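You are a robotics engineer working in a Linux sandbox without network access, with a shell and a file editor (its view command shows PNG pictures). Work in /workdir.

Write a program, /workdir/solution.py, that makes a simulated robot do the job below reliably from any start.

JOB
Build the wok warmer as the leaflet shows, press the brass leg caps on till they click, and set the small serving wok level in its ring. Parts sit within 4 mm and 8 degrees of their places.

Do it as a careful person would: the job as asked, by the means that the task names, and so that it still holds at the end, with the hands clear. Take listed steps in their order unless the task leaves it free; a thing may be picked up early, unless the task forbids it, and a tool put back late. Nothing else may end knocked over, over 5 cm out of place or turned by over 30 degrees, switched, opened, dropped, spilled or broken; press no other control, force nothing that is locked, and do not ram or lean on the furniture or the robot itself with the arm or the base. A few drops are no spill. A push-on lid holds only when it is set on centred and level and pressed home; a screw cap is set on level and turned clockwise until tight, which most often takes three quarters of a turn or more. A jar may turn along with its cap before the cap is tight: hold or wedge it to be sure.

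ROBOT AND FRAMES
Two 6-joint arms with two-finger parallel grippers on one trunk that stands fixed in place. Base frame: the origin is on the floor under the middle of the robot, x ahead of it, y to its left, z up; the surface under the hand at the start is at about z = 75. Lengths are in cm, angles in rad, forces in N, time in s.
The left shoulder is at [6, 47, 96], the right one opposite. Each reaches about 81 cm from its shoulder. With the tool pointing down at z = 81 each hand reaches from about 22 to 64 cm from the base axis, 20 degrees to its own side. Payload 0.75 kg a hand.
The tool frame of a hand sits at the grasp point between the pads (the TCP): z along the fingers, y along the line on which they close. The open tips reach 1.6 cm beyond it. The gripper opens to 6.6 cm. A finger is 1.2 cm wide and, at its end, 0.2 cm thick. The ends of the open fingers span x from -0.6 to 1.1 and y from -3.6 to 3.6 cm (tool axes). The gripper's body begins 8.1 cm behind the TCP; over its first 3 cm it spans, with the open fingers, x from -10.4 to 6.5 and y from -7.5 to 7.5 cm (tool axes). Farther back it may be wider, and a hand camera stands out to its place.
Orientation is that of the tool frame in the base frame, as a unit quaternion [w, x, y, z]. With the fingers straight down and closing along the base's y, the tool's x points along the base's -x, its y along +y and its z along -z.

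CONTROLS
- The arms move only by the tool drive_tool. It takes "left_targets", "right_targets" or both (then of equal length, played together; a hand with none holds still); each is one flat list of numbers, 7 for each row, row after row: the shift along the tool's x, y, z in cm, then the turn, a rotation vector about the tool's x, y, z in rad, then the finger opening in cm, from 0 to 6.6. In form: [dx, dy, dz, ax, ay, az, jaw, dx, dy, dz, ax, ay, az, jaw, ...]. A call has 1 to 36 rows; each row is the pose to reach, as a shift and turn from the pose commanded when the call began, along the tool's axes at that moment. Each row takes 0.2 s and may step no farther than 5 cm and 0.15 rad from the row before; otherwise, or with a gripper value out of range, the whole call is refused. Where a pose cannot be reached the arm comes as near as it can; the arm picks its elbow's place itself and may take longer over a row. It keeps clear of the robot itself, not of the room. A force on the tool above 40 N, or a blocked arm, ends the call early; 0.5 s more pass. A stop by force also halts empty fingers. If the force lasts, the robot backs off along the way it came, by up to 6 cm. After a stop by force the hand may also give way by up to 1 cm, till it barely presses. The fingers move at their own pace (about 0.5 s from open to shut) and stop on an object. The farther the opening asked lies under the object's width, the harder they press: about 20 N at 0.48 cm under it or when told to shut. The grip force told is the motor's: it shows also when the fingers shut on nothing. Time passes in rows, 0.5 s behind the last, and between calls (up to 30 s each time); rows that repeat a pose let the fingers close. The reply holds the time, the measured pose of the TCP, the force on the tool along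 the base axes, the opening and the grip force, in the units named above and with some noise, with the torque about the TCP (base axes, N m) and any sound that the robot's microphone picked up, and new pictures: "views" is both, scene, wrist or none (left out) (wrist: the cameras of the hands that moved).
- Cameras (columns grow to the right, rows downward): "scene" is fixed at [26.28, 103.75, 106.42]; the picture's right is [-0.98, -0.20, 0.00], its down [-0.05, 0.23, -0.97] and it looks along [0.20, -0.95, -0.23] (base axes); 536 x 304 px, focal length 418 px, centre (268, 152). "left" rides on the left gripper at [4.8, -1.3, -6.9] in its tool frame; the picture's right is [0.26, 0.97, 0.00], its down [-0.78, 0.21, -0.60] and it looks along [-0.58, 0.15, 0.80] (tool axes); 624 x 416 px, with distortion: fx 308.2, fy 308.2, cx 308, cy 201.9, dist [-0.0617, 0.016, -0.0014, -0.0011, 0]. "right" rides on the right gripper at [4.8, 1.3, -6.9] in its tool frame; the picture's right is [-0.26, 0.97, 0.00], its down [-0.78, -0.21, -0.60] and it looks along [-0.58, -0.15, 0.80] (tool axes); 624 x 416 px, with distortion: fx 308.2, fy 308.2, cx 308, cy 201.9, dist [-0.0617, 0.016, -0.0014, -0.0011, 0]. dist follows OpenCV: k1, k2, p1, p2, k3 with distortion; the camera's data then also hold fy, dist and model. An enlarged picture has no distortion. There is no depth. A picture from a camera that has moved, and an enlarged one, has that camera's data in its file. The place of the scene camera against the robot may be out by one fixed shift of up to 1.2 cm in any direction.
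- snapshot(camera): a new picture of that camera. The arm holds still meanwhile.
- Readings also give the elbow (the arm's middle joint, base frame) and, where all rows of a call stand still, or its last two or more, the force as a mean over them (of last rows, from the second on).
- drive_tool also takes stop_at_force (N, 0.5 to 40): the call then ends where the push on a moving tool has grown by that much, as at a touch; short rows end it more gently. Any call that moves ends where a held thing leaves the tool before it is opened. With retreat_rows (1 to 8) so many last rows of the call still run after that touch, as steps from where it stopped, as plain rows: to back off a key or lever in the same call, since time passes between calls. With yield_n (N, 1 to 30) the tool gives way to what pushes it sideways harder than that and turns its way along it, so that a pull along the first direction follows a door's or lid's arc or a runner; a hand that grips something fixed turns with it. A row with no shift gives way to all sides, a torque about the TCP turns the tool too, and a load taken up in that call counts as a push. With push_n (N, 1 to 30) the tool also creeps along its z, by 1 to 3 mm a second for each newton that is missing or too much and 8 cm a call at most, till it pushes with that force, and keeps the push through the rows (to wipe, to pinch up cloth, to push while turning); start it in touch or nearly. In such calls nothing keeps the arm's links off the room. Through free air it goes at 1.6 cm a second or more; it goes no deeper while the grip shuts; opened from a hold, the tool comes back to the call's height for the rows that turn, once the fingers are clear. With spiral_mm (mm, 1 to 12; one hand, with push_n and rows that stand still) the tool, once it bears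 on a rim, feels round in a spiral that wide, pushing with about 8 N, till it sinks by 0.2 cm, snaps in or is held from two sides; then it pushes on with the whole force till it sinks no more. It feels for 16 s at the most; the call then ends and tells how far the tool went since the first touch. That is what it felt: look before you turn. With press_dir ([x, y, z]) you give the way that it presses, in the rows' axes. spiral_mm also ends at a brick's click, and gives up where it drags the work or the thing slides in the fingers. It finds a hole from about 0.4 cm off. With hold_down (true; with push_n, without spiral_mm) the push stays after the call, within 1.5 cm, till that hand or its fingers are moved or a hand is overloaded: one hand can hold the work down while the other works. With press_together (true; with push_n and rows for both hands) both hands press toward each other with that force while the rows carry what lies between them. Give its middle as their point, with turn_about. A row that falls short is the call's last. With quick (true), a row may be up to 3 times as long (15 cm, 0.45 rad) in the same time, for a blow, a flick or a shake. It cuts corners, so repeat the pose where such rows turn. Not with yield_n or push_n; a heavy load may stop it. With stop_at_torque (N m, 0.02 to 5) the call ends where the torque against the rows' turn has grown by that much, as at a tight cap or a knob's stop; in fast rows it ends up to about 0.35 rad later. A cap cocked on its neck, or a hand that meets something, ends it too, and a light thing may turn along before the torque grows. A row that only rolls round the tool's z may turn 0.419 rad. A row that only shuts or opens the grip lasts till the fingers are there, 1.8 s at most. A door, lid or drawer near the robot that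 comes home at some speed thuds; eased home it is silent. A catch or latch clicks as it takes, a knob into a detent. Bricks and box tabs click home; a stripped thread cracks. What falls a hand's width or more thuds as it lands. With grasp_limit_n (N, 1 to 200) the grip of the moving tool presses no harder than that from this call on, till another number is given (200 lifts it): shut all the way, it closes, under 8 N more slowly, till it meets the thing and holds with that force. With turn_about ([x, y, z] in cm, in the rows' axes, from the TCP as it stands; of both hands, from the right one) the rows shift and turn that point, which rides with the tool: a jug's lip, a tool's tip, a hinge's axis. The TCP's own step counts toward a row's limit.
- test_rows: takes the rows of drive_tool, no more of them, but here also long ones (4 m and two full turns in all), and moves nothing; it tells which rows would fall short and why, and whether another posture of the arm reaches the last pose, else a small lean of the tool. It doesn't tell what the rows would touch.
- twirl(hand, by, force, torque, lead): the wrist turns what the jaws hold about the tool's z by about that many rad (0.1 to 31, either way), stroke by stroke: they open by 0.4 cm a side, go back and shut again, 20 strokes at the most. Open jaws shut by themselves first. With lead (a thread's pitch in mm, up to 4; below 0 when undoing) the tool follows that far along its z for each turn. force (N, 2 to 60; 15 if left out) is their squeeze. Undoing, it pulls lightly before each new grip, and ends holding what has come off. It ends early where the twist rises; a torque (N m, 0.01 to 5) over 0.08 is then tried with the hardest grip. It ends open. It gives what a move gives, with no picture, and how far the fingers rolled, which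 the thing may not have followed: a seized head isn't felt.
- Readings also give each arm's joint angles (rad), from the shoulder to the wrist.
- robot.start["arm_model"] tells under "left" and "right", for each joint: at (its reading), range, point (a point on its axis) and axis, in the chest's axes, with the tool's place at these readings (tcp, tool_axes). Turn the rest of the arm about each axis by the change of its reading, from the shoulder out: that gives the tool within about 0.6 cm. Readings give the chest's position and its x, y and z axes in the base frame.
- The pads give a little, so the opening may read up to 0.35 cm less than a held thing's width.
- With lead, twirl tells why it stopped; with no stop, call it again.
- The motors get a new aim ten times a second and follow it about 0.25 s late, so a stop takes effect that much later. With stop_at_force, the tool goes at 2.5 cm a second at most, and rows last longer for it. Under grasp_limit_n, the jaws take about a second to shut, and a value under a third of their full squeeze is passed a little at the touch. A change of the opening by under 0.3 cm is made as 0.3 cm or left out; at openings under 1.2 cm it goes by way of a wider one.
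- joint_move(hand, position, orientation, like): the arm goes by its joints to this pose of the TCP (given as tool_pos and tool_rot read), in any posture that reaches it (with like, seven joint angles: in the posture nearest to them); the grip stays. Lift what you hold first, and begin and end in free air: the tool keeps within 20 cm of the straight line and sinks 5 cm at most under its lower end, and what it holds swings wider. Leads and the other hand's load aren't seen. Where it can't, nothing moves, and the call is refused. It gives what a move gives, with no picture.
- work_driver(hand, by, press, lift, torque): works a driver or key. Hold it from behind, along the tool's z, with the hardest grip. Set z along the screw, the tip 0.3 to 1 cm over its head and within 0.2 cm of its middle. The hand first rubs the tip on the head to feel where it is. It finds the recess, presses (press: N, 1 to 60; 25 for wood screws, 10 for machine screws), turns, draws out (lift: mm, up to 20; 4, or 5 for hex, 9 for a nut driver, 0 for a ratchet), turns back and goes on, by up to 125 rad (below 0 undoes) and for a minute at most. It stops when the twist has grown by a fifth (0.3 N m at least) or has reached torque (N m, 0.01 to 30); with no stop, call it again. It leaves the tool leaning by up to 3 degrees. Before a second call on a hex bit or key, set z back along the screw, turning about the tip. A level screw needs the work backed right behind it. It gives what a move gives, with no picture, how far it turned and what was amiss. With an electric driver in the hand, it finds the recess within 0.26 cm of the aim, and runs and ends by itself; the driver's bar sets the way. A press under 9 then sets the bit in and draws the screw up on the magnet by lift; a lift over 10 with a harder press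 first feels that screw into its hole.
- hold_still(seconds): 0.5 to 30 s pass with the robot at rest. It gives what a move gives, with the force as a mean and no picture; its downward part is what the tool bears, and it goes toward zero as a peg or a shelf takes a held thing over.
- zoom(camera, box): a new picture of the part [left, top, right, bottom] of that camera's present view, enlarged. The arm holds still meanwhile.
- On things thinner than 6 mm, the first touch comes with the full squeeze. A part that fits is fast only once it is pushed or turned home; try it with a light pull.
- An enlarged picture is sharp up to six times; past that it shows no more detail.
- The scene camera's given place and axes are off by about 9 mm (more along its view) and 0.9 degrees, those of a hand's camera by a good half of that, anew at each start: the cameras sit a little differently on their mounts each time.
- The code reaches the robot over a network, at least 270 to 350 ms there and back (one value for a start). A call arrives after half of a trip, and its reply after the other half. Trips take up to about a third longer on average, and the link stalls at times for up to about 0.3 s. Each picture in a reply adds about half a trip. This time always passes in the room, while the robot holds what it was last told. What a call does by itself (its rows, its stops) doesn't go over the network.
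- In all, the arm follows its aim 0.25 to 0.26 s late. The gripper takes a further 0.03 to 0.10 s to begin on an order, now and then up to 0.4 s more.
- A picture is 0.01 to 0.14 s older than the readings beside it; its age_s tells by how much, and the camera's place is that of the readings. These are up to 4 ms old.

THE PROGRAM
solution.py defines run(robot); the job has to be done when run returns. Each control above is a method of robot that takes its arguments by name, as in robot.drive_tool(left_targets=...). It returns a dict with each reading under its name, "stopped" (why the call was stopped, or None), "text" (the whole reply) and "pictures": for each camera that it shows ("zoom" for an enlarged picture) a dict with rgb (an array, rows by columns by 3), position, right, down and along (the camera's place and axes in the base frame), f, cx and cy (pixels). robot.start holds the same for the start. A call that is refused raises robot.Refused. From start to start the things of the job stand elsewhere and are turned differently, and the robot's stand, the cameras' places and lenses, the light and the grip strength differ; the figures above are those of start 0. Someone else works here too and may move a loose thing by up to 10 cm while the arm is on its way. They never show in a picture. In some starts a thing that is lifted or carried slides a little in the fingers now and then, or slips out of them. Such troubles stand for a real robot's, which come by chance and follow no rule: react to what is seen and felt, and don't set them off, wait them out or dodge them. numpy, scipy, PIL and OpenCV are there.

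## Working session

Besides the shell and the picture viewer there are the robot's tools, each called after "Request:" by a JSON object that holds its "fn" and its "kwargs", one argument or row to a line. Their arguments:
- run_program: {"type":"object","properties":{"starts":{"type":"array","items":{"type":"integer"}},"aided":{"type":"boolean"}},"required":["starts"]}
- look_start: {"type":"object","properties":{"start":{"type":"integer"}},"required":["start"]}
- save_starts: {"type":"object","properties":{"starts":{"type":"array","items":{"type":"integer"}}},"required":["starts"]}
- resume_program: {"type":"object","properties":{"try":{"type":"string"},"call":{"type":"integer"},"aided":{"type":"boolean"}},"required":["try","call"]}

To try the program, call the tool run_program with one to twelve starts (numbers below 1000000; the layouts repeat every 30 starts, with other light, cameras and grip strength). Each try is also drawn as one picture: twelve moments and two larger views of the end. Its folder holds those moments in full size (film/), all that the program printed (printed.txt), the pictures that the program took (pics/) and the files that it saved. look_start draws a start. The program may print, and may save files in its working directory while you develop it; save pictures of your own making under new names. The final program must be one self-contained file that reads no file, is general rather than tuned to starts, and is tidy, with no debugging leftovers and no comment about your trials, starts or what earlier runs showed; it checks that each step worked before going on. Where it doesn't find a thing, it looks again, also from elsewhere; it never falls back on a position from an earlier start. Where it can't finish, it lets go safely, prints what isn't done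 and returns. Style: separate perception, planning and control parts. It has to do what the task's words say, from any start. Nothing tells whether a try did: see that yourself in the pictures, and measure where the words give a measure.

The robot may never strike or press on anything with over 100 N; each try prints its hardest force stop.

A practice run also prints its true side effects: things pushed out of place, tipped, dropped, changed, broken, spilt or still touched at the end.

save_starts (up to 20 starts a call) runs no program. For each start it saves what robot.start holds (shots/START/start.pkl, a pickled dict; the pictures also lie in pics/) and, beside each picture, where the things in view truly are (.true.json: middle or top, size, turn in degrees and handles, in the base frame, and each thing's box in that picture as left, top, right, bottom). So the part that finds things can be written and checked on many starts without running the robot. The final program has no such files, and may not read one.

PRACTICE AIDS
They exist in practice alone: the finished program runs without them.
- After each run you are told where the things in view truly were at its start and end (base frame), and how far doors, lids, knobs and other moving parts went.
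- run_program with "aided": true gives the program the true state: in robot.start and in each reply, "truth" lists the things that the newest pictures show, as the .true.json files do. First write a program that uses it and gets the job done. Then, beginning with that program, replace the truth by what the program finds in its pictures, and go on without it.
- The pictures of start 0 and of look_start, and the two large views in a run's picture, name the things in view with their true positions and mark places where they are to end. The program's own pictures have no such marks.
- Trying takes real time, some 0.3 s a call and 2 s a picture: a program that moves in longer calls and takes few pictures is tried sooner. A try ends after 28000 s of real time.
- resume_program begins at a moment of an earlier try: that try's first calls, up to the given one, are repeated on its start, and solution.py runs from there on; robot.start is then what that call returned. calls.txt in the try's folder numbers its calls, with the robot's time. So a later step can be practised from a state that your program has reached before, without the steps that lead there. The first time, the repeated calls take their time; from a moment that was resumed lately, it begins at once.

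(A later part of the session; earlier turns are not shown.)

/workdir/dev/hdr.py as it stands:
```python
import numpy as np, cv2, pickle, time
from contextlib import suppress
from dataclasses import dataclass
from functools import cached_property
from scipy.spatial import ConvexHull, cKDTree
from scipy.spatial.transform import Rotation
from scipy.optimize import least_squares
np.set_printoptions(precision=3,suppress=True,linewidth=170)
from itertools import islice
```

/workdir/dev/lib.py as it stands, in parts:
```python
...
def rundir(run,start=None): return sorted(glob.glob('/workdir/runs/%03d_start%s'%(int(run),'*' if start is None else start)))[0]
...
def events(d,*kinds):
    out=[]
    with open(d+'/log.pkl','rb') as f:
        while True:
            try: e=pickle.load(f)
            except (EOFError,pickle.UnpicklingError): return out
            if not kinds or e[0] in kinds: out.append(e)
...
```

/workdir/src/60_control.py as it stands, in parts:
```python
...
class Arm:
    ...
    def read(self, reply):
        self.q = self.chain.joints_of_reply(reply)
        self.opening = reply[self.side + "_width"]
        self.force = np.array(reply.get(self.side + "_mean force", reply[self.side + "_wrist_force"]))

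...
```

```bash
cd /workdir; cat src/50_vision.py src/55_calibration.py; cat dev/tail.py dev/t3.py dev/mk.py dev/lib.py
```

```text
# ----------------------------------------------------------------------------
# Vision: pictures, and fitting a shape's edges to them
# ----------------------------------------------------------------------------

class View:
    """A picture with the true pose of its camera and the solids of the hands that may be in the way."""

    def __init__(self, picture, camera, fingers, other_hand, margin):
        self.rgb = picture["rgb"]
        self.size = np.array(self.rgb.shape[1::-1])
        self.focal = picture["f"]
        self.centre = np.array([picture["cx"], picture["cy"]]) - 0.5
        self.distortion = np.array(picture.get("dist", np.zeros(5)), float)
        self.camera, self.fingers, self.other_hand, self.margin = camera, fingers, other_hand, margin
        self.play = np.zeros((6, 0))  # twists about the eye by which all in this picture may be off
        self.blurs = {}

    def correct(self, change):
        self.camera, self.fingers = change @ self.camera, moved(change, self.fingers)

    def play_of(self, shape, T):
        """Twists by which a shape at T may seem off in this view alone; a wrong size shifts it along the line of sight."""
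        deeper = (0.005 + 0.035 / shape.size) * (apply(T, shape.middle) - self.eye)
        return np.c_[transfer(self.eye, T[:3, 3]) @ self.play, np.r_[deeper, 0, 0, 0]]

    @property
    def hands(self):
        return self.fingers + self.other_hand

    @property
    def eye(self):
        return self.camera[:3, 3]

    def colours(self, blur=0.8):
        """Logarithms of red, green and blue."""
        if blur not in self.blurs:
            self.blurs[blur] = np.log(cv2.GaussianBlur(self.rgb.astype(np.float32), (0, 0), blur) + 20)
        return self.blurs[blur]

    def project(self, points):
        """Pixels of points; those beside or behind the camera land far outside the picture."""
        local = (points - self.eye) @ self.camera[:3, :3]
        depth = np.maximum(local[..., 2], 1e-3)
        x, y = np.clip(local[..., 0] / depth, -1.6, 1.6), np.clip(local[..., 1] / depth, -1.6, 1.6)
        k1, k2, p1, p2, _ = self.distortion
        rr = x * x + y * y
        radial = 1 + rr * (k1 + rr * k2)
        return self.centre + self.focal * np.stack([x * radial + 2 * p1 * x * y + p2 * (rr + 2 * x * x),
                                                    y * radial + p1 * (rr + 2 * y * y) + 2 * p2 * x * y], -1)

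    def rays(self, pixels):
        normalised = (np.asarray(pixels, float).reshape(-1, 1, 2) - self.centre) / self.focal
        xy = cv2.undistortPoints(normalised, np.eye(3), self.distortion)[:, 0]
        return unit(np.c_[xy, np.ones(len(xy))] @ self.camera[:3, :3].T)

    def on_level(self, pixels, height):
        rays = self.rays(pixels)
        return self.eye + rays * ((height - self.eye[2]) / np.minimum(rays[:, 2], -0.02))[:, None]

    def shows(self, points, solids=()):
        pixels = self.project(points)
        seen = ((pixels > 3) & (pixels < self.size - 4)).all(1)
        seen[seen] = ~hidden(self.hands, self.eye, points[seen], self.margin)
        seen[seen] = ~hidden(solids, self.eye, points[seen])
        return seen

    @cached_property
    def free_cells(self):
        """For cells of 4 x 4 pixels, with a border round them, whether no hand covers them."""
        width, height = self.size // 4
        far = self.eye + 45 * self.rays(grid(np.arange(height), np.arange(width))[:, ::-1] * 4 + 1.5)
        covered = hidden(self.hands, self.eye, far, self.margin).reshape(height, width).astype(np.uint8)
        return np.pad(cv2.dilate(covered, np.ones((3, 3))) == 0, 1)

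    def is_free(self, pixels):
        cells = np.clip(pixels / 4 + 1, 0, self.size // 4 + 1).astype(int)
        return self.free_cells[cells[..., 1], cells[..., 0]]


def sample(image, pixels):
    """Values of an image at a two-dimensional array of pixels."""
    return cv2.remap(image, pixels.astype(np.float32), None, cv2.INTER_LINEAR, borderMode=cv2.BORDER_REPLICATE)


class Outline:
    """The edge points of a shape at pose T that a view shows, and how they run in its picture."""

    def __init__(self, shape, T, view, solids=(), cropped=True):
        rows = moved_edges(T, shape.outline(apply(inverse(T), view.eye)))
        self.offered = len(rows)
        if cropped:
            rows = rows[view.shows(rows[:, :3], solids)]
        self.points, tangents, outward, self.tints = np.split(rows, 4, 1)
        self.pixels = view.project(self.points)
        slopes = np.stack([view.project(self.points + 0.01 * axis) - self.pixels for axis in np.eye(3)], -1) / 0.01
        self.along = unit(np.einsum("nij,nj->ni", slopes, tangents))
        self.across = self.along[:, ::-1] * (1, -1)
        self.across *= np.where(np.einsum("ni,nij,nj->n", self.across, slopes, outward) < 0, -1, 1)[:, None]
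        self.gradient = np.einsum("ni,nij->nj", self.across, slopes)


def contrast_of(change, tints):
    """How strongly changes of colour (points, samples, 3) speak for edges with these inner tints."""
    plain = np.hypot(change.mean(-1), 2 * change.std(-1))
    return np.where(tints.any(1)[:, None], np.einsum("nsc,nc->ns", change, tints), plain)


class Matches(Outline):
    """For each visible edge point of a shape, the strongest edges of a view that lie across from it."""

    STEPS = np.arange(-20, 21)
    KEPT, FAINT = 4, 0.012

    def __init__(self, shape, T, twists, spread, view, solids):
        super().__init__(shape, T, view, solids)
        self.by_twist = np.hstack([self.gradient, np.cross(self.points - T[:3, 3], self.gradient)])
        self.jacobian = self.by_twist @ twists
        self.doubt = spread * np.linalg.norm(self.jacobian, axis=1)
        self.tolerance = np.maximum(0.7, 0.02 * np.linalg.norm(self.gradient, axis=1))
        self.offsets = self.strengths = np.zeros((0, self.KEPT))
        if len(self.points):
            self.search(view)

    def search(self, view):
        step = np.clip((2.5 * self.doubt + 2 * self.tolerance) / 19, 0.5, 4.0)
        blur = 0.8 * 2 ** int(np.log2(max(np.median(step) / 0.7, 1)))
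        lines = self.pixels[:, None] + (step[:, None] * self.STEPS)[..., None] * self.across[:, None]
        colours = np.mean([sample(view.colours(blur), lines + k * blur * self.along[:, None]) for k in (-3, -1.5, 0, 1.5, 3)], 0)
        contrast = contrast_of((colours[:, :-2] - colours[:, 2:]) * (blur / 1.6 / step)[:, None, None], self.tints)
        steepness = contrast * np.exp(1.2 * colours[:, 1:-1].mean(-1))  # in logarithms an edge would lean to its dark side
        before, middle, after = steepness[:, :-2], steepness[:, 1:-1], steepness[:, 2:]
        peaks = np.where((middle > before) & (middle >= after), np.maximum(contrast[:, 1:-1], 0), 0)
        exact = self.STEPS[2:-2] + 0.5 * (before - after) / np.minimum(before - 2 * middle + after, -1e-9)
        nearness = np.exp(-0.5 * (step[:, None] * self.STEPS[2:-2] / (2 * self.doubt + 3 * self.tolerance)[:, None]) ** 2)
        best = np.argsort(-peaks * nearness, 1)[:, :self.KEPT]
        peaks = np.take_along_axis(peaks, best, 1)
        self.offsets = np.take_along_axis(np.clip(exact, -20, 20), best, 1) * step[:, None]
        self.strengths = peaks ** 2 / (peaks ** 2 + self.FAINT ** 2) * (0.7 + 0.3 * peaks / (peaks.max(1, keepdims=True) + 1e-9))


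@dataclass
class Fit:
    pose: np.ndarray
    support: float  # share of the visible edges that the pictures bear out
    seen: float  # share of the edges that the best view shows
    information: np.ndarray  # about a twist of the pose
    count: int = 1  # of the visible edge points


def best_of(fits):
    return max(fits, key=lambda fit: fit.support + 0.2 * np.log(fit.count))


def fit_shape(shape, views, guess, twists, solids=()):
    """The pose near `guess` at which the shape's edges meet those of the views.

    The columns of `twists` are the ways in which the guess may be off by one standard deviation;
    `solids` may hide the shape.
    """
    random = np.random.default_rng(0)
    ways = [np.hstack([twists] + [other.play_of(shape, guess) * (other is view) for other in views if other.play.size])
            for view in views]
    count = ways[0].shape[1]
    state = np.zeros(count)
    for spread, tries in ((1.0, 40), (0.3, 16), (0.06, 4)):
        poses = [twisted(guess, way @ state) for way in ways]
        matches = [Matches(shape, T, transfer(guess[:3, 3], T[:3, 3]) @ way, spread, view, solids)
                   for T, way, view in zip(poses, ways, views)]
        J, doubt, tolerance, offsets, strengths, by_twist = (
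            np.concatenate([getattr(m, name) for m in matches])
            for name in ("jacobian", "doubt", "tolerance", "offsets", "strengths", "by_twist"))
        if len(J) < 12:
            return Fit(guess, 0.0, 0.0, np.zeros((6, 6)))
        products = (J[:, :, None] * J[:, None]).reshape(len(J), -1)
        steps = random.normal(size=(tries, count)) * spread * (np.arange(tries) > 0)[:, None]
        for softness in (0.45, 0.35, 0.25, 0.17, 0.1, 0.05, 0.02, 0, 0, 0):
            width = np.hypot(softness * doubt, tolerance)
            closeness = strengths * np.exp(-0.5 * ((offsets - (steps @ J.T)[..., None]) / width[:, None]) ** 2)
            weights = 0.3 * closeness / (closeness.sum(-1, keepdims=True) + 0.3) / width[:, None] ** 2
            normal = (weights.sum(-1) @ products).reshape(-1, count, count) + np.eye(count)
            steps = np.linalg.solve(normal, ((weights * offsets).sum(-1) @ J - state)[..., None])[..., 0]
        support = closeness.max(-1)
        best = np.argmax(0.3 * support.sum(1) - 0.5 * ((state + steps) ** 2).sum(1))
        state = state + steps[best]
    return Fit(twisted(guess, twists @ state[:twists.shape[1]]), support[best].mean(), max(len(m.pixels) / m.offered for m in matches),
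               by_twist.T @ (weights[best].sum(-1)[:, None] * by_twist), len(J))
# ----------------------------------------------------------------------------
# Perception: finding the base, and calibrating both arms on it
# ----------------------------------------------------------------------------

TABLE = 75.0


class Map:
    """A level patch of the work area as a picture from above."""

    def __init__(self, x_range, y_range, cell):
        self.cell = cell
        xs, ys = np.arange(*x_range, cell), np.arange(*y_range, cell)
        self.xy = grid(xs, ys).reshape(len(xs), len(ys), 2)

    def points(self, height):
        return np.dstack([self.xy, np.full(self.xy.shape[:2], height)])

    def read(self, view, height):
        """The view's colours at this height, and where the view shows them."""
        pixels = view.project(self.points(height))
        return sample(view.colours(), pixels), view.is_free(pixels)

    def annulus(self, inner, outer):
        reach = np.arange(-int(outer / self.cell), int(outer / self.cell) + 1) * self.cell
        radii = np.hypot(reach[:, None], reach)
        return ((radii >= inner) & (radii <= outer)).astype(np.float32)

    def mean(self, values, valid, kernel):
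        """Means of the valid values under a kernel, and the share of it that they fill."""
        total, count = (cv2.filter2D(a.astype(np.float32), -1, kernel, borderType=cv2.BORDER_CONSTANT)
                        for a in (values * valid, valid))
        return total / np.maximum(count, 0.5), count / kernel.sum()

    def peaks(self, score, apart, count, least):
        score, found = score.copy(), []
        while len(found) < count and score.max() > least:
            found.append(self.xy.reshape(-1, 2)[score.argmax()])
            score[np.linalg.norm(self.xy - found[-1], axis=-1) < apart] = -np.inf
        return found


def on_table(x, y, yaw=0.0, height=0.0):
    return shift(x, y, TABLE + height) @ turn_z(yaw)


def levelled(T):
    return on_table(*T[:2, 3], yaw_of(T))


def quarter_near(T, other):
    """The quarter turn of T that is turned most like the other pose."""
    return max(T @ turns_about_z(4), key=lambda turned: turned[:3, 0] @ other[:3, 0])


def relief(view, T, solids):
    """For each side of the base at T, how uneven the picture is where a slot would be; NaN where that is hidden."""
    across = grid(np.linspace(-3.2, 3.2, 16), np.linspace(-0.7, 0.7, 5), (Base.SLOT_TOP,))
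    found = np.full(4, np.nan)
    for k, points in enumerate(apply(T @ Base.SIDES, across)):
        shown = view.shows(points, solids).reshape(-1, 5).all(1)
        brightness = sample(view.colours(), view.project(points).reshape(-1, 5, 2)).mean(-1)
        if shown.sum() > 3:
            found[k] = np.median(np.abs(np.diff(brightness[shown], 2)).max(1))
    return found


def find_base(view, assembly, yaw, tilt=0.05):
    """Fits of the base, turned near to `yaw`, to the dark discs in a view whose camera may be turned wrong by `tilt`."""
    area = Map((15, 80), (-35, 50), 0.4)
    colours, valid = area.read(view, TABLE + 1)
    brightness = colours.mean(-1)
    disc, filled = area.mean(brightness, valid, area.annulus(0, 8.5))
    around, _ = area.mean(brightness, valid, area.annulus(11, 13))
    fits = []
    for x, y in area.peaks((around - disc) * (filled > 0.6), 10, 3, 0.2):
        T = on_table(x, y)
        T = fit_shape(RIM, [view], T, freedom(0.5, 0) + freedom((0, 0, 25 * tilt), (tilt, tilt, 0))).pose
        doubt = freedom((0.2, 0.2, 0.3), (tilt / 2, tilt / 2, 0.1))
        fits.append(best_of([fit_shape(assembly, [view], T @ turn_z(yaw + a), doubt) for a in np.arange(-3, 4) * np.pi / 14]))
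    return fits


class Calibration:
    """Fits the errors of both arms to all that their cameras have seen of the base.

    The unknowns are 18 errors for each arm and x, y and yaw of each place that the base has had.
    """

    UNMODELLED = np.array([0.03, 0.03, 0.03, 0.0015, 0.0015, 0.0015])

    def __init__(self, chains):
        self.chains = list(chains)
        self.state = np.zeros(36)
        self.prior = np.tile(1 / Kinematics.ERROR_SPREAD, 2)
        self.covariance = np.diag(self.prior ** -2.0)
        self.sightings = []

    def base_pose(self, index=None):
        index = len(self.state) - 3 if index is None else index
        return on_table(*self.state[index:index + 3])

    def new_place(self, T):
        self.state = np.r_[self.state, T[:2, 3], yaw_of(T)]
        self.prior = np.r_[self.prior, np.zeros(3)]
        self.covariance = np.pad(self.covariance, (0, 3))

    def jacobian(self, chain, q, index):
        J = np.zeros((6, len(self.state)))
        first = 18 * self.chains.index(chain)
        J[:, first:first + 18] = chain.error_jacobian(q, self.base_pose(index)[:3, 3])
        J[[0, 1, 5], index + np.arange(3)] = -1
        return J

    def doubt(self, chain, q):
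        """Twists by which the base may seem to be off in a picture taken at these joint readings."""
        J = self.jacobian(chain, q, len(self.state) - 3)
        return np.linalg.cholesky(J @ self.covariance @ J.T + np.diag(9 * self.UNMODELLED ** 2))

    def add(self, chain, q, fit):
        """Takes in a sighting. One that the errors can't explain means that the base has moved."""
< truncated lines 308-312 >
...= np.inf
        if surprise > 6:
            seen = fit.pose
            self.new_place(seen)
        spread = np.linalg.inv(fit.information + 1e-3 * np.eye(6)) + np.diag(self.UNMODELLED ** 2)
        whitening = np.linalg.inv(np.linalg.cholesky(spread))
        self.sightings.append((chain, q, inverse(chain.camera(q)) @ seen, whitening, len(self.state) - 3))
        self.solve()
        return surprise

    def solve(self):
        for round_ in range(5):
            rows, misses = [np.diag(self.prior)], [self.prior * self.state]
            for chain, q, seen, whitening, index in self.sightings:
                miss = whitening @ difference(chain.camera(q) @ seen, self.base_pose(index))
                weight = (1 + (round_ > 1) * (miss @ miss) / 16) ** -0.5
                rows.append(weight * whitening @ self.jacobian(chain, q, index))
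                misses.append(weight * miss)
            A = np.vstack(rows)
            self.covariance = np.linalg.inv(A.T @ A)
            self.state = self.state - self.covariance @ A.T @ np.concatenate(misses)
            for k, chain in enumerate(self.chains):
                chain.set_errors(self.state[18 * k:18 * k + 18])
# ---- development harness ----
import pickle,time,traceback,sys,os
np.set_printoptions(precision=2,suppress=True,linewidth=190)
cv2.setNumThreads(1)
_LOG=open('log.pkl','wb'); _TXT=open('log.txt','w'); _STATE=dict(n=0,pic=0,t=0.,truth=None)
_NAMES={id(v):k for k,v in list(globals().items()) if isinstance(v,Shape)}
_SOLIDS={id(h):('hand',i) for i,h in enumerate([Hand.FINGER,*Hand.BODY,Hand.CAMERA])}
for _k,_v in list(globals().items()):
    if isinstance(_v,Shape):
        for _i,(_p,_s) in enumerate(_v.solids): _SOLIDS[id(_s)]=(_k,_i)
def _plain(o):
    if isinstance(o,Shape): return {'@':'shape','name':_NAMES.get(id(o))}
    if isinstance(o,(Hull,Lathe)): return {'@':'solid','key':_SOLIDS.get(id(o))}
    if isinstance(o,View): return {'@':'view','meta':o.meta,'camera':o.camera.copy(),'hands':_plain(o.hands),'margin':o.margin,'play':o.play}
    if isinstance(o,Arm): return {'@':'arm','side':o.side}
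    if isinstance(o,Kinematics): return {'@':'chain','side':o.side}
    if hasattr(o,'__dataclass_fields__'): return {'@':'data','cls':type(o).__name__,'fields':{k:_plain(getattr(o,k)) for k in o.__dataclass_fields__}}
    if isinstance(o,dict): return {k:_plain(v) for k,v in o.items() if k!='rgb'}
    if isinstance(o,(list,tuple)): return [_plain(v) for v in o]
    if o is None or isinstance(o,(np.ndarray,np.generic,str,int,float,bool)): return o
    return repr(type(o))
def _log(kind,**d): pickle.dump((kind,_STATE['n'],_plain(d)),_LOG); _LOG.flush()
def _say(*a): print('[%d %.0fs]'%(_STATE['n'],_STATE['t']),*a,file=_TXT,flush=True)
_view_init=View.__init__
def _init(self,picture,*a,**k): _view_init(self,picture,*a,**k); self.meta={k:v for k,v in picture.items() if k!='rgb'}
View.__init__=_init
class _Recorder:
    def __init__(s,robot):
        s.robot,s.start,s.Refused=robot,robot.start,robot.Refused
        for c,p in s.start.get('pictures',{}).items(): p['index'],p['name']=-1,c
        _log('start',reply=s.start)
    def __getattr__(s,name):
        def call(**a):
            w0=time.time()
            try: r=getattr(s.robot,name)(**a); r['wall']=time.time()-w0
            except s.Refused as e: _log('refused',name=name,args=a,why=str(e)); _say('REFUSED',name,e); raise
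            _STATE['n']+=1; _STATE['t']=r.get('t',_STATE['t'])
            for c,p in r.get('pictures',{}).items(): p['index'],p['name']=_STATE['pic'],c; _STATE['pic']+=1
            if r.get('pictures') and 'truth' in r: _STATE['truth']=r['truth']
            if r.get('stopped') or 'out of reach' in r['text']: _say('STOPPED',r.get('stopped'),r['text'][-200:].replace('\n',' '))
            for l in r['text'].splitlines():
                if not l.startswith(('left','right','t:','chest','stop')) and name!='zoom': _say('TEXT',l)
            _log('call',name=name,args=a,reply=r); return r
        return call
def _trace(owner,name,show=None,keep=True):
    f=getattr(owner,name) if owner else globals()[name]
    def g(*a,**k):
        t=time.process_time(); r=f(*a,**k)
        if keep: _log(name,args=a[1:] if owner else a,kw=k,result=r)
        if show and (x:=str(show(r,*a,**k)))!='-': _say(name,x,'cpu %.1f'%(time.process_time()-t))
        return r
    setattr(owner,name,g) if owner else globals().__setitem__(name,g)
def _p(T): return 'xyz %s tilt %.1f yaw %.1f'%(T[:3,3],np.degrees(tilt_of(T)),np.degrees(yaw_of(T)))
_trace(Calibration,'add',lambda r,s,c,q,f:'%s surprise %.1f sup %.2f seen %.2f base %s'%(c.side,r,f.support,f.seen,_p(s.base_pose())))
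_trace(Rig,'look'); _trace(Rig,'enlarge')
def _world(w): return dict(things=[(_NAMES[id(t.shape)],t.pose,t.mounted) for t in w.things],boards=[b.pose for b in w.boards],clutter=w.clutter,front=w.front,back=w.back,right=w.right,left=w.left)
def _d(a,b): d=difference(a,b); return np.r_[d[:3],np.degrees(d[3:])]
_CTX=dict(fits=None,place=None)
_fit_shape=fit_shape
def fit_shape(shape,views,guess,twists,solids=()):
    f=_fit_shape(shape,views,guess,twists,solids)
    if _CTX['fits'] is not None: _CTX['fits'].append((shape,views,guess,twists,f))
    return f
def _fits(owner,name):
    f0=getattr(owner,name)
    def g(s,*a,**k):
        _CTX['fits']=[]; th=([x for x in a if isinstance(x,Thing)]+[s.world.base])[0]; was=th.pose
        try: return f0(s,*a,**k)
        finally:
            F=_CTX['fits']; _CTX['fits']=None
            if name=='study': F=sorted(F,key=lambda x:-x[4].support-0.2*np.log(x[4].count))[:1]
            if name!='anchor': _log(name,world=_world(s.world),index=s.world.things.index(th),fits=[dict(views=v,guess=g_,twists=tw,pose=f.pose,support=f.support) for sh,v,g_,tw,f in F[:1]])
            if name=='anchor': _CTX['anchor']=' '.join('%.2f/%d%s'%(f.support,f.count,_d(f.pose,was)[[0,1,2,5]]) for *_,f in F)+(' BASE MOVED' if th.pose is not was else '')
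            else:
                extra='off place %s'%_d(th.pose,like(_CTX['place'].pose,th.pose,th.shape)) if name=='gauge' and _CTX['place'] else _p(th.pose)
                _say(' ',name,*['%.2f'%f.support for *_,f in F],'moved',_d(th.pose,was),extra,'|',_CTX.pop('anchor',''))
    setattr(owner,name,g)
for _n in('inspect','study','gauge','anchor'): _fits(Inspector,_n)
def _before(owner,name,show):
    f0=getattr(owner,name)
    def g(*a,**k): show(*a,**k); return f0(*a,**k)
    setattr(owner,name,g)
def _take(s,m): _log('take',world=_world(s.world),move=m); _say('TAKE',m.thing.shape.name,m.arm.side,_p(m.thing.pose),'pitch %.0f/%.0f cost %.1f'%(180-np.degrees(tilt_of(m.start)),180-np.degrees(tilt_of(m.end)),m.cost),'to',_p(m.place.pose))
_before(Worker,'take',_take)
_before(Worker,'deliver',lambda s,m:(_CTX.update(place=m.place),s.world.hold.deliveries and _say('AGAIN to',_p(m.place.pose))))
_before(Worker,'draw',lambda s,d:_say('DRAW',d.arm.side,d.way,d.length))
_before(Inspector,'find',lambda s,sh,n,c:_say('FIND',sh.name,n,c))
_before(Job,'note',lambda s,t:_say('TROUBLE',t,'|',*['%s:%d'%(f.name,f.lineno) for f in traceback.extract_tb(t.__traceback__) if f.name!='g'][-4:]))
_trace(Worker,'clasp',lambda r,s,a,T,w:'width %.2f off %s'%(a.opening,_d(a.pose,T)),keep=False)
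_trace(Worker,'seat',lambda r,s,p:'%s hand off %s force %s'%(r,_off(s,p),s.world.hold.arm.force),keep=False)
_trace(Worker,'thread',lambda r,s,p:r,keep=False)
_trace(Worker,'lower',lambda r,s,p,h,hs=():'hand off %s'%_off(s,p) if len(hs)>1 else '-',keep=False)
def _off(s,p): h=s.world.hold; T=h.arm.pose@h.in_hand; return _d(T,like(p.pose,T,h.thing.shape))
_before(Worker,'press',lambda s,a,T:_say('PRESS',a.side,'pitch %.0f'%(180-np.degrees(tilt_of(T)))))
_trace(Arm,'push',lambda r,s,T,f:'-' if f[2]==0 or s.opening>0.1 else '%s tip %s force %s'%(f[2],apply(s.pose,[.35,0,1.63]),s.force),keep=False)
_trace(Job,'survey',lambda r,s:(_log('world',**_world(s.world)),len(s.world.things))[1],keep=False)
def _save(job,name):
    c=job.scout.calibration
    pickle.dump(dict(world=_world(job.world),studied=[t.studied for t in job.world.things],cal=(c.state,c.prior,c.covariance,[(s[0].side,*s[1:]) for s in c.sightings]),
        arms=[(a.aim,a.way,a.jaw,a.chain.given_mount,a.chain.shoulder) for a in job.rig.arms],relief=job.scout.relief,start=_plain({k:v for k,v in job.rig.robot.start.items() if k!='truth'})),open(name,'wb'))
def _load(robot,name):
    S=pickle.load(open(name,'rb'));now=robot.start;robot.start=S['start']
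    for p in robot.start['pictures'].values(): p['rgb']=np.zeros((416,624,3),np.uint8)
    job=Job(robot);w=job.world;W=S['world'];G=globals()
    w.things=[Thing(G[n],T,m,st) for (n,T,m),st in zip(W['things'],S['studied'])];w.base=w.things[0];w.boards=[Thing(b,T) for b,T in zip((PARTS_BOARD,WOK_BOARD),W['boards'])]
    for k in('clutter','front','back','right','left'): setattr(w,k,W[k])
    w.unknown_top=TABLE;c=job.scout.calibration;c.state,c.prior,c.covariance=S['cal'][:3];c.sightings=[(getattr(job.rig,s[0]).chain,*s[1:]) for s in S['cal'][3]];job.scout.relief=S['relief']
    for k,(a,v) in enumerate(zip(job.rig.arms,S['arms'])): a.aim,a.way,a.jaw=v[:3];a.chain.set_errors(c.state[18*k:18*k+18]);a.read(now)
    return job
def _mark(s,shape,place):
    if not s.world.hold: _save(s,'state_%d.pkl'%_STATE['n']); _say('STATE',shape.name)
_before(Job,'mount',_mark)
_RESUME=None
def run(robot):
    robot=_Recorder(robot); note='done'
    job=_load(robot,_RESUME) if _RESUME else Job(robot)
    try:
        if not _RESUME: job.get_ready()
        job.build(); job.finish()
    except Exception: note=traceback.format_exc()[-200:]; _say(traceback.format_exc())
    _log('end',world=_world(job.world))
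    print(note,sum(t.mounted for t in job.world.things),'cpu %.0f'%time.process_time())
import sys,glob
parts=[open(f).read().strip('\n') for f in sorted(glob.glob('/workdir/src/*.py'))]
if len(sys.argv)>1: parts+=[open('/workdir/dev/'+f).read() for f in ['tail.py']+sys.argv[1:2]]+sys.argv[2:]
s='\n\n\n'.join(parts).rstrip('\n')+'\n'
compile(s,'solution.py','exec'); open('/workdir/solution.py','w').write(s); print(len(s.splitlines()),'lines')
import glob,sys,os
exec(open('/workdir/dev/hdr.py').read())
for _f in sorted(glob.glob('/workdir/src/[1-9]*.py')): exec(compile(open(_f).read(),_f,'exec'))
def overlay(view,items,scale=1,crop=None,gamma=.7,solids=()):
    im=(255*(view.rgb/255.)**gamma).astype(np.uint8);o=np.zeros(2)
    if crop is not None:
        P=np.vstack([view.project(apply(T,s.outline(apply(inverse(T),view.eye))[:,:3])) for s,T in items[:1]])
        c=(P.max(0)+P.min(0))/2;h=(P.max(0)-P.min(0)).max()*.6+4;scale=crop/2/h;o=c-h;size=(crop,crop)
    else: size=tuple((view.size*scale).astype(int))
    im=cv2.warpAffine(im,np.array([[scale,0,-o[0]*scale],[0,scale,-o[1]*scale]]),size,flags=cv2.INTER_CUBIC)
    for k,(s,T) in enumerate(items):
        X=apply(T,s.outline(apply(inverse(T),view.eye))[:,:3]);X=X[view.shows(X,solids)]
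        for u in (view.project(X)-o)*scale: cv2.circle(im,tuple(np.round(u*8).astype(int)),8,[(255,0,0),(0,255,0),(0,255,255)][k%3],-1,cv2.LINE_AA,3)
    return im
def sheet(ims,cols,name='/workdir/m.png',labels=None):
    h=max(i.shape[0] for i in ims);w=max(i.shape[1] for i in ims);M=np.zeros((-(-len(ims)//cols)*h,cols*w,3),np.uint8)
    for k,i in enumerate(ims):
        r,c=divmod(k,cols);M[r*h:r*h+i.shape[0],c*w:c*w+i.shape[1]]=i
        if labels: cv2.putText(M,str(labels[k]),(c*w+3,r*h+13),0,.45,(255,255,0),1)
    cv2.imwrite(name,M[...,::-1])
def old_view(e):
    hands=[]
    for side,T in e['tools'].items():
        hands+=moved(e['T']@inverse(e['mount']),Hand.fingers(e['widths'][side])) if side==e['side'] else moved(T,Hand.solids(e['widths'][side]))
    return View(e['pic'],e['T'],hands)
def load(run): return pickle.load(open(glob.glob('/workdir/runs/%s*'%run)[0]+'/log.pkl','rb'))
import json,functools
def rundir(run,start=None): return sorted(glob.glob('/workdir/runs/%03d_start%s'%(int(run),'*' if start is None else start)))[0]
@functools.lru_cache(None)
def _picfiles(d): return [f for f in sorted(glob.glob(d+'/pics/*.png'),key=lambda f:int(os.path.basename(f).split('_')[0])) if not os.path.basename(f).startswith('000_')][0 if glob.glob(d+'/pics/000_*') else 1:]
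def picture(d,meta):
    f=d+'/pics/000_%s.png'%meta['name'] if meta['index']<0 else _picfiles(d)[meta['index']]
    assert meta['name'] in os.path.basename(f),(f,meta['name'])
    return dict(meta,rgb=np.ascontiguousarray(cv2.imread(f)[...,::-1]))
def restore(d,o):
    if isinstance(o,list): return [restore(d,v) for v in o]
    if not isinstance(o,dict): return o
    k=o.get('@')
    if k=='shape': return globals().get(o['name'])
    if k=='solid':
        if o['key'] is None: return None
        n,i=o['key']; return [Hand.FINGER,*Hand.BODY,Hand.CAMERA][i] if n=='hand' else globals()[n].solids[i][1]
    if k=='view':
        h=restore(d,o['hands']); v=View(picture(d,o['meta']),o['camera'],h[:2],h[2:],o['margin']); v.meta=o['meta']; v.play=o.get('play',v.play); return v
    if k=='data': return globals()[o['cls']](**restore(d,o['fields']))
    return {a:restore(d,b) for a,b in o.items()}
def events(d,*kinds):
    out=[]
    with open(d+'/log.pkl','rb') as f:
        while True:
            try: e=pickle.load(f)
            except (EOFError,pickle.UnpicklingError): return out
            if not kinds or e[0] in kinds: out.append(e)
def P(T): return 'xyz %s tilt %.1f yaw %.1f'%(T[:3,3].round(2),np.degrees(tilt_of(T)),np.degrees(yaw_of(T)))
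def world_of(W):
    w=World();G=globals();w.things=[Thing(G[n],T,m) for n,T,m in W['things']];w.base=w.things[0]
    w.boards=[Thing(b,T) for b,T in zip((PARTS_BOARD,WOK_BOARD),W['boards'])];w.clutter,w.front,w.back,w.unknown_top=W['clutter'],W['front'],W['back'],TABLE
    w.right,w.left=W.get('right',-65),W.get('left',65)
    return w
def gauges(d,kind='gauge',only=None):
    for e in events(d,kind):
        if only is None or e[1] in only:
            g=restore(d,e[2]);w=world_of(g['world']);yield e[1],w,w.things[g['index']],g['fits']
def crop(im,view,centre,half,size):
    c=view.project(centre);h=half*view.focal/np.linalg.norm(centre-view.eye);k=size/2/h
    return cv2.warpAffine(im,np.array([[k,0,size/2-c[0]*k],[0,k,size/2-c[1]*k]]),(size,size),flags=cv2.INTER_CUBIC),lambda u:(u-c)*k+size/2
def marked(view,items,centre,half,size,gamma=.7):
    """items: (shape, pose, solids); matched edge points green, others red"""
    im,f=crop((255*(view.rgb/255.)**gamma).astype(np.uint8),view,centre,half,size)
    for k,(s,T,sol) in enumerate(items):
        m=Matches(s,T,freedom(.01,.001),1,view,sol)
        if not len(m.pixels): continue
        c=(m.strengths*np.exp(-.5*(m.offsets/m.tolerance[:,None])**2)).max(1)
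        for u,v in zip(f(m.pixels),c): cv2.circle(im,tuple(np.round(u*8).astype(int)),8,((0,255,0),(0,255,255))[k%2] if v>.4 else ((255,0,0),(255,0,255))[k%2],-1,cv2.LINE_AA,3)
    return im
```

```bash
cd /workdir; sed -n 108,130p src/55_calibration.py; ls runs | tail -30; ls start0 shots | head -30; cat dev/lg.sh dev/sp.sh dev/ed.py; du -sh runs; df -h /workdir | tail -1
```

```text
    def jacobian(self, chain, q, index):
        J = np.zeros((6, len(self.state)))
        first = 18 * self.chains.index(chain)
        J[:, first:first + 18] = chain.error_jacobian(q, self.base_pose(index)[:3, 3])
        J[[0, 1, 5], index + np.arange(3)] = -1
        return J

    def doubt(self, chain, q):
        """Twists by which the base may seem to be off in a picture taken at these joint readings."""
        J = self.jacobian(chain, q, len(self.state) - 3)
        return np.linalg.cholesky(J @ self.covariance @ J.T + np.diag(9 * self.UNMODELLED ** 2))

    def add(self, chain, q, fit):
        """Takes in a sighting. One that the errors can't explain means that the base has moved."""
        if any(sighting[0] is chain for sighting in self.sightings):
            seen = quarter_near(fit.pose, self.base_pose())
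            surprise = np.linalg.norm(np.linalg.solve(self.doubt(chain, q), difference(seen, self.base_pose())))
        else:
            surprise = np.inf
        if surprise > 6:
            seen = fit.pose
            self.new_place(seen)
        spread = np.linalg.inv(fit.information + 1e-3 * np.eye(6)) + np.diag(self.UNMODELLED ** 2)
016_start26
016_start27
016_start28
017_start1
017_start11
017_start21
017_start28
018_start21
018_start28
018_start3
018_start4
019_start21
019_start28
019_start3
020_start3
021_start3
022_start3
023_start3
024_start30
024_start31
024_start32
024_start33
024_start34
024_start35
024_start36
024_start37
024_start38
024_start39
024_start40
024_start41
shots:
0
1
10
11
12
13
14
15
16
17
18
19
2
20
21
22
23
24
25
26
27
28
29
3
4
5
6
7
8
#!/bin/bash
# usage: lg.sh RUN START [grep pattern]
sed 's/ cpu.*//; s/  */ /g; s/\[ /[/g' /workdir/runs/$(printf %03d $((10#$1)))_start$2/log.txt | grep -E "^\[" | grep -E "${3:-.}" | cut -c1-${4:-175}
#!/bin/bash
# usage: sp.sh RUN START from to
./lg.sh $1 $2 . ${5:-150} | sed 's/ |.*//; s/ tilt / t/g; s/ yaw / y/g; s/xyz //g' | awk -F'[[ ]' -v a=$3 -v b=$4 '$2>=a && $2<=b'
def sub(p,*pairs):
    p='/workdir/'+p;s=open(p).read()
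    for a,b in zip(pairs[::2],pairs[1::2]):
        assert s.count(a)==1,(p,s.count(a),a)
        s=s.replace(a,b)
    open(p,'w').write(s)
def between(p,a,b,new):
    p='/workdir/'+p;s=open(p).read();i=s.index(a);j=len(s) if b is None else s.index(b,i)
    open(p,'w').write(s[:i]+new+s[j:])
2.9G	runs
/dev/vda        252G  4.5G   77G   6% /
```

View /workdir/start0/pics/000_scene.png

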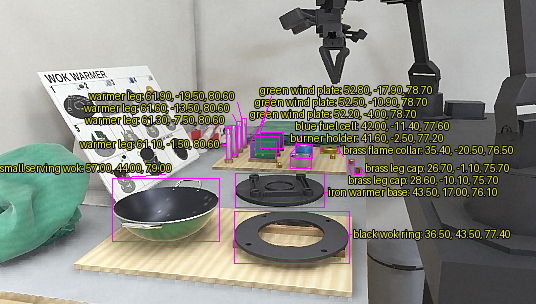

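```bash
cd /workdir; grep -l "left the tool" runs/*/log.txt; for f in $(grep -l "left the tool" runs/*/log.txt); do echo == $f; grep -B3 "left the tool" $f | sed 's/ cpu.*//; s/  */ /g' | cut -c1-170 | grep -v "^--" | grep -E "TAKE|STOPPED|clasp"; done; ls runs | cut -d_ -f2 | sort | uniq -c | sort -k2.6n | tr '\n' ' '
```

```text
runs/024_start34/log.txt
== runs/024_start34/log.txt
[148 374s] TAKE burner holder right xyz [ 43.16 -13.26 75.99] tilt 0.3 yaw 0.0 pitch 20/20 cost 2.1 to xyz [39.42 4.82 76. ] tilt 0.0 yaw -85.8
[156 386s] clasp width 5.54 off [ 0.16 0.13 -0.16 -0.11 -0.08 0.12]
[159 390s] STOPPED stopped in row 1 (right hand): the held thing left the tool; the commanded pose is now the measured one t position: [-0.01, 0.01, 95.99] chest axes: [[
[171 415s] TAKE burner holder right xyz [ 43.27 -13.34 75.92] tilt 0.7 yaw 0.0 pitch 20/20 cost 2.3 to xyz [39.42 4.82 76. ] tilt 0.0 yaw -85.8
[180 430s] clasp width 5.51 off [ 0.03 0.09 0.12 0.31 -0.2 -0.03]
[183 435s] STOPPED stopped in row 6 (right hand): the held thing left the tool; the commanded pose is now the measured one t position: [-0.01, 0.01, 95.99] chest axes: [[
[891 1708s] TAKE wok left xyz [58.5 34.2 75.89] tilt 0.5 yaw 91.6 pitch 27/26 cost 2.0 to xyz [39.42 4.82 83.43] tilt 0.0 yaw -85.8
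[900 1724s] clasp width 0.32 off [ 0.21 0.04 0.15 0.29 -0.45 -0.68]
[903 1729s] STOPPED stopped in row 4 (left hand): the held thing left the tool; the commanded pose is now the measured one st position: [-0.01, 0.01, 95.99] chest axes: [
      1 start25       1 start30       1 start31       1 start32       1 start33       1 start34       1 start35       1 start36       1 start37       1 start38       1 start39       1 start4       1 start40       1 start41       1 start6       1 start9       2 start1       2 start18       2 start26       2 start27       3 start2       4 start0       4 start21       5 start28       6 start11       6 start3       8 start19 
```

```bash
cd /workdir/dev; ./sp.sh 24 34 148 200 170 | head -30; ./lg.sh 24 41 "TAKE leg|TROUBLE|FIND|STOPPED|study" 170 | head -30; cat > /tmp/a.py <<'E'
exec(open('/workdir/dev/lib.py').read())
d=rundir(24,34)
for k,n,e in events(d,'call'):
    if n in (156,157,158,159,180,181,182,183,900,901,902,903):
        r=e['reply'];s='right' if n<800 else 'left'
        print(n,r['t'],r[s+'_tool_pos'],r[s+'_width'],r[s+'_grasp_force'],len(e['args'].get(s+'_targets',[]))//7,r.get('heard'))
E
python /tmp/a.py
```

```text
[148 374s] TROUBLE a finger has met something
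[148 374s] STATE burner holder
[148 374s] TAKE burner holder right [43.16 -13.26 75.99] t0.3 y0.0 pitch 20/20 cost 2.1 to [39.42 4.82 76. ] t0.0 y-85.8
[151 378s] inspect 0.71 moved [-0.03 -0.01 -0.02 0.03 0.23 0. ] [43.13 -13.26 75.97] t0.1 y0.0
[156 386s] clasp width 5.54 off [0.16 0.13 -0.16 -0.11 -0.08 0.12]
[159 390s] STOPPED stopped in row 1 (right hand): the held thing left the tool; the commanded pose is now the measured one t position: [-0.01, 0.01, 95.99] chest axes: [[
[159 390s] TROUBLE the right arm did not arrive (stopped in row 1 (right hand): the held thing left the tool; the commanded pose is now the measured one)
[161 393s] FIND burner holder [43.47 -12.09 80.73] 1
[171 415s] study 0.69 moved [-0.03 -0.01 0.04 -0.08 0.4 0. ] [43.27 -13.34 75.92] t0.7 y0.0
[171 415s] STATE burner holder
[171 415s] TAKE burner holder right [43.27 -13.34 75.92] t0.7 y0.0 pitch 20/20 cost 2.3 to [39.42 4.82 76. ] t0.0 y-85.8
[174 420s] inspect 0.74 moved [-0.02 0.02 0.06 0. 0.51 0.01] [43.25 -13.33 75.99] t0.2 y0.0
[180 430s] clasp width 5.51 off [0.03 0.09 0.12 0.31 -0.2 -0.03]
[183 435s] STOPPED stopped in row 6 (right hand): the held thing left the tool; the commanded pose is now the measured one t position: [-0.01, 0.01, 95.99] chest axes: [[
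[183 435s] TROUBLE the right arm did not arrive (stopped in row 6 (right hand): the held thing left the tool; the commanded pose is now the measured one)
[185 438s] FIND burner holder [39.19 4.8 80.59] 1
[197 468s] study 0.65 moved [0.04 0.01 -0.02 -0.04 -0.33 -0.07] [43.01 -4.47 75.98] t11.0 y-0.4
[197 468s] STATE burner holder
[197 468s] TAKE burner holder right [43.01 -4.47 75.98] t11.0 y-0.4 pitch 20/20 cost 2.2 to [39.42 4.82 76. ] t0.0 y-85.8
[200 474s] inspect 0.72 moved [-0.04 0.01 0.04 0.14 0.34 0.02] [42.97 -4.46 76.01] t11.2 y-0.4
[75 221s] study 0.85 moved [-0.03 0.1 1.33 -178.01 0.03 -0.92] xyz [27.88 -38.9 76.36] tilt 179.3 yaw -0.0 | 
[77 225s] study 0.93 moved [-0.11 -0.06 0.05 -1.32 5.77 0.06] xyz [32.98 -21.02 75.8 ] tilt 0.9 yaw 0.0 | 
[79 230s] study 0.90 moved [-0.04 -0.04 0.01 -0.72 4.08 0.01] xyz [54.7 -15.8 75.78] tilt 1.0 yaw 0.0 | 
[79 230s] FIND leg cap [47.74 -26.45 76.05] 4
[107 317s] study 0.83 moved [0.25 0. 0.11 -2.63 0.63 -0.03] xyz [66.65 -23.49 75.03] tilt 1.1 yaw -0.0 | 
[381 834s] TROUBLE the wind plate has not stayed in its place | persist:2390 mount:2464 check:2331
[384 841s] study 0.72 moved [0.19 0.13 -0.09 2.61 -1.52 0.99] xyz [32.12 0.06 76. ] tilt 6.1 yaw 87.5 | 
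[479 1003s] TAKE leg right xyz [61.77 -35.4 75.9 ] tilt 0.0 yaw 0.2 pitch 20/20 cost 1.3 to xyz [43.62 4.74 76. ] tilt 0.0 yaw 176.4
[518 1082s] TAKE leg right xyz [61.75 -29.4 75.9 ] tilt 0.0 yaw 0.2 pitch 20/20 cost 1.1 to xyz [32.64 5.44 76. ] tilt 0.0 yaw 176.4
[553 1144s] TAKE leg right xyz [61.72 -23.4 75.9 ] tilt 0.0 yaw 0.2 pitch 20/20 cost 1.2 to xyz [42.92 -6.24 76. ] tilt 0.0 yaw 176.4
[593 1215s] TAKE leg right xyz [61.7 -17.4 75.9] tilt 0.0 yaw 0.2 pitch 20/20 cost 1.5 to xyz [31.95 -5.54 76. ] tilt 0.0 yaw 176.4
[605 1235s] TROUBLE the leg has slipped | persist:2390 mount:2462 deliver:2310 feel:2211
[607 1238s] FIND leg [61.53 -17.62 83.19] 4
[618 1266s] study 0.46 moved [-0.02 -0. 0.14 0.01 -1.32 0.06] xyz [56.52 -19.42 76.57] tilt 94.0 yaw -89.9 | 
[618 1266s] TROUBLE no hand can bring a leg to its place | persist:2390 mount:2460 next_move:2451
[618 1266s] TROUBLE no hand can bring a leg to its place | persist:2390 mount:2460 next_move:2451
[618 1266s] TROUBLE no hand can bring a leg to its place | persist:2390 mount:2460 next_move:2451
[618 1266s] TROUBLE no hand can bring a leg to its place | persist:2390 mount:2460 next_move:2451
156 386.1 [43.24, -12.94, 78.86] 5.54 33.1 2 None
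157 387.7 [43.28, -12.98, 80.04] 5.54 32.7 4 None
158 389.0 [43.25, -13.02, 81.58] 5.64 0.1 2 None
159 390.5 [43.39, -11.92, 82.49] 0.0 26.2 6 None
180 429.5 [43.24, -13.03, 78.85] 5.51 33.0 2 None
181 431.1 [43.21, -12.98, 80.35] 5.51 33.0 4 None
182 432.4 [43.13, -13.06, 81.73] 5.51 32.7 2 None
183 434.9 [39.05, 4.89, 82.15] 0.0 25.1 6 None
900 1724.4 [52.05, 29.84, 81.06] 0.32 33.1 2 None
901 1726.0 [51.68, 30.07, 82.22] 0.3 32.5 4 None
902 1727.2 [51.68, 30.16, 83.76] 0.3 32.7 2 None
903 1729.4 [50.4, 19.31, 88.08] 0.0 26.0 19 None
```

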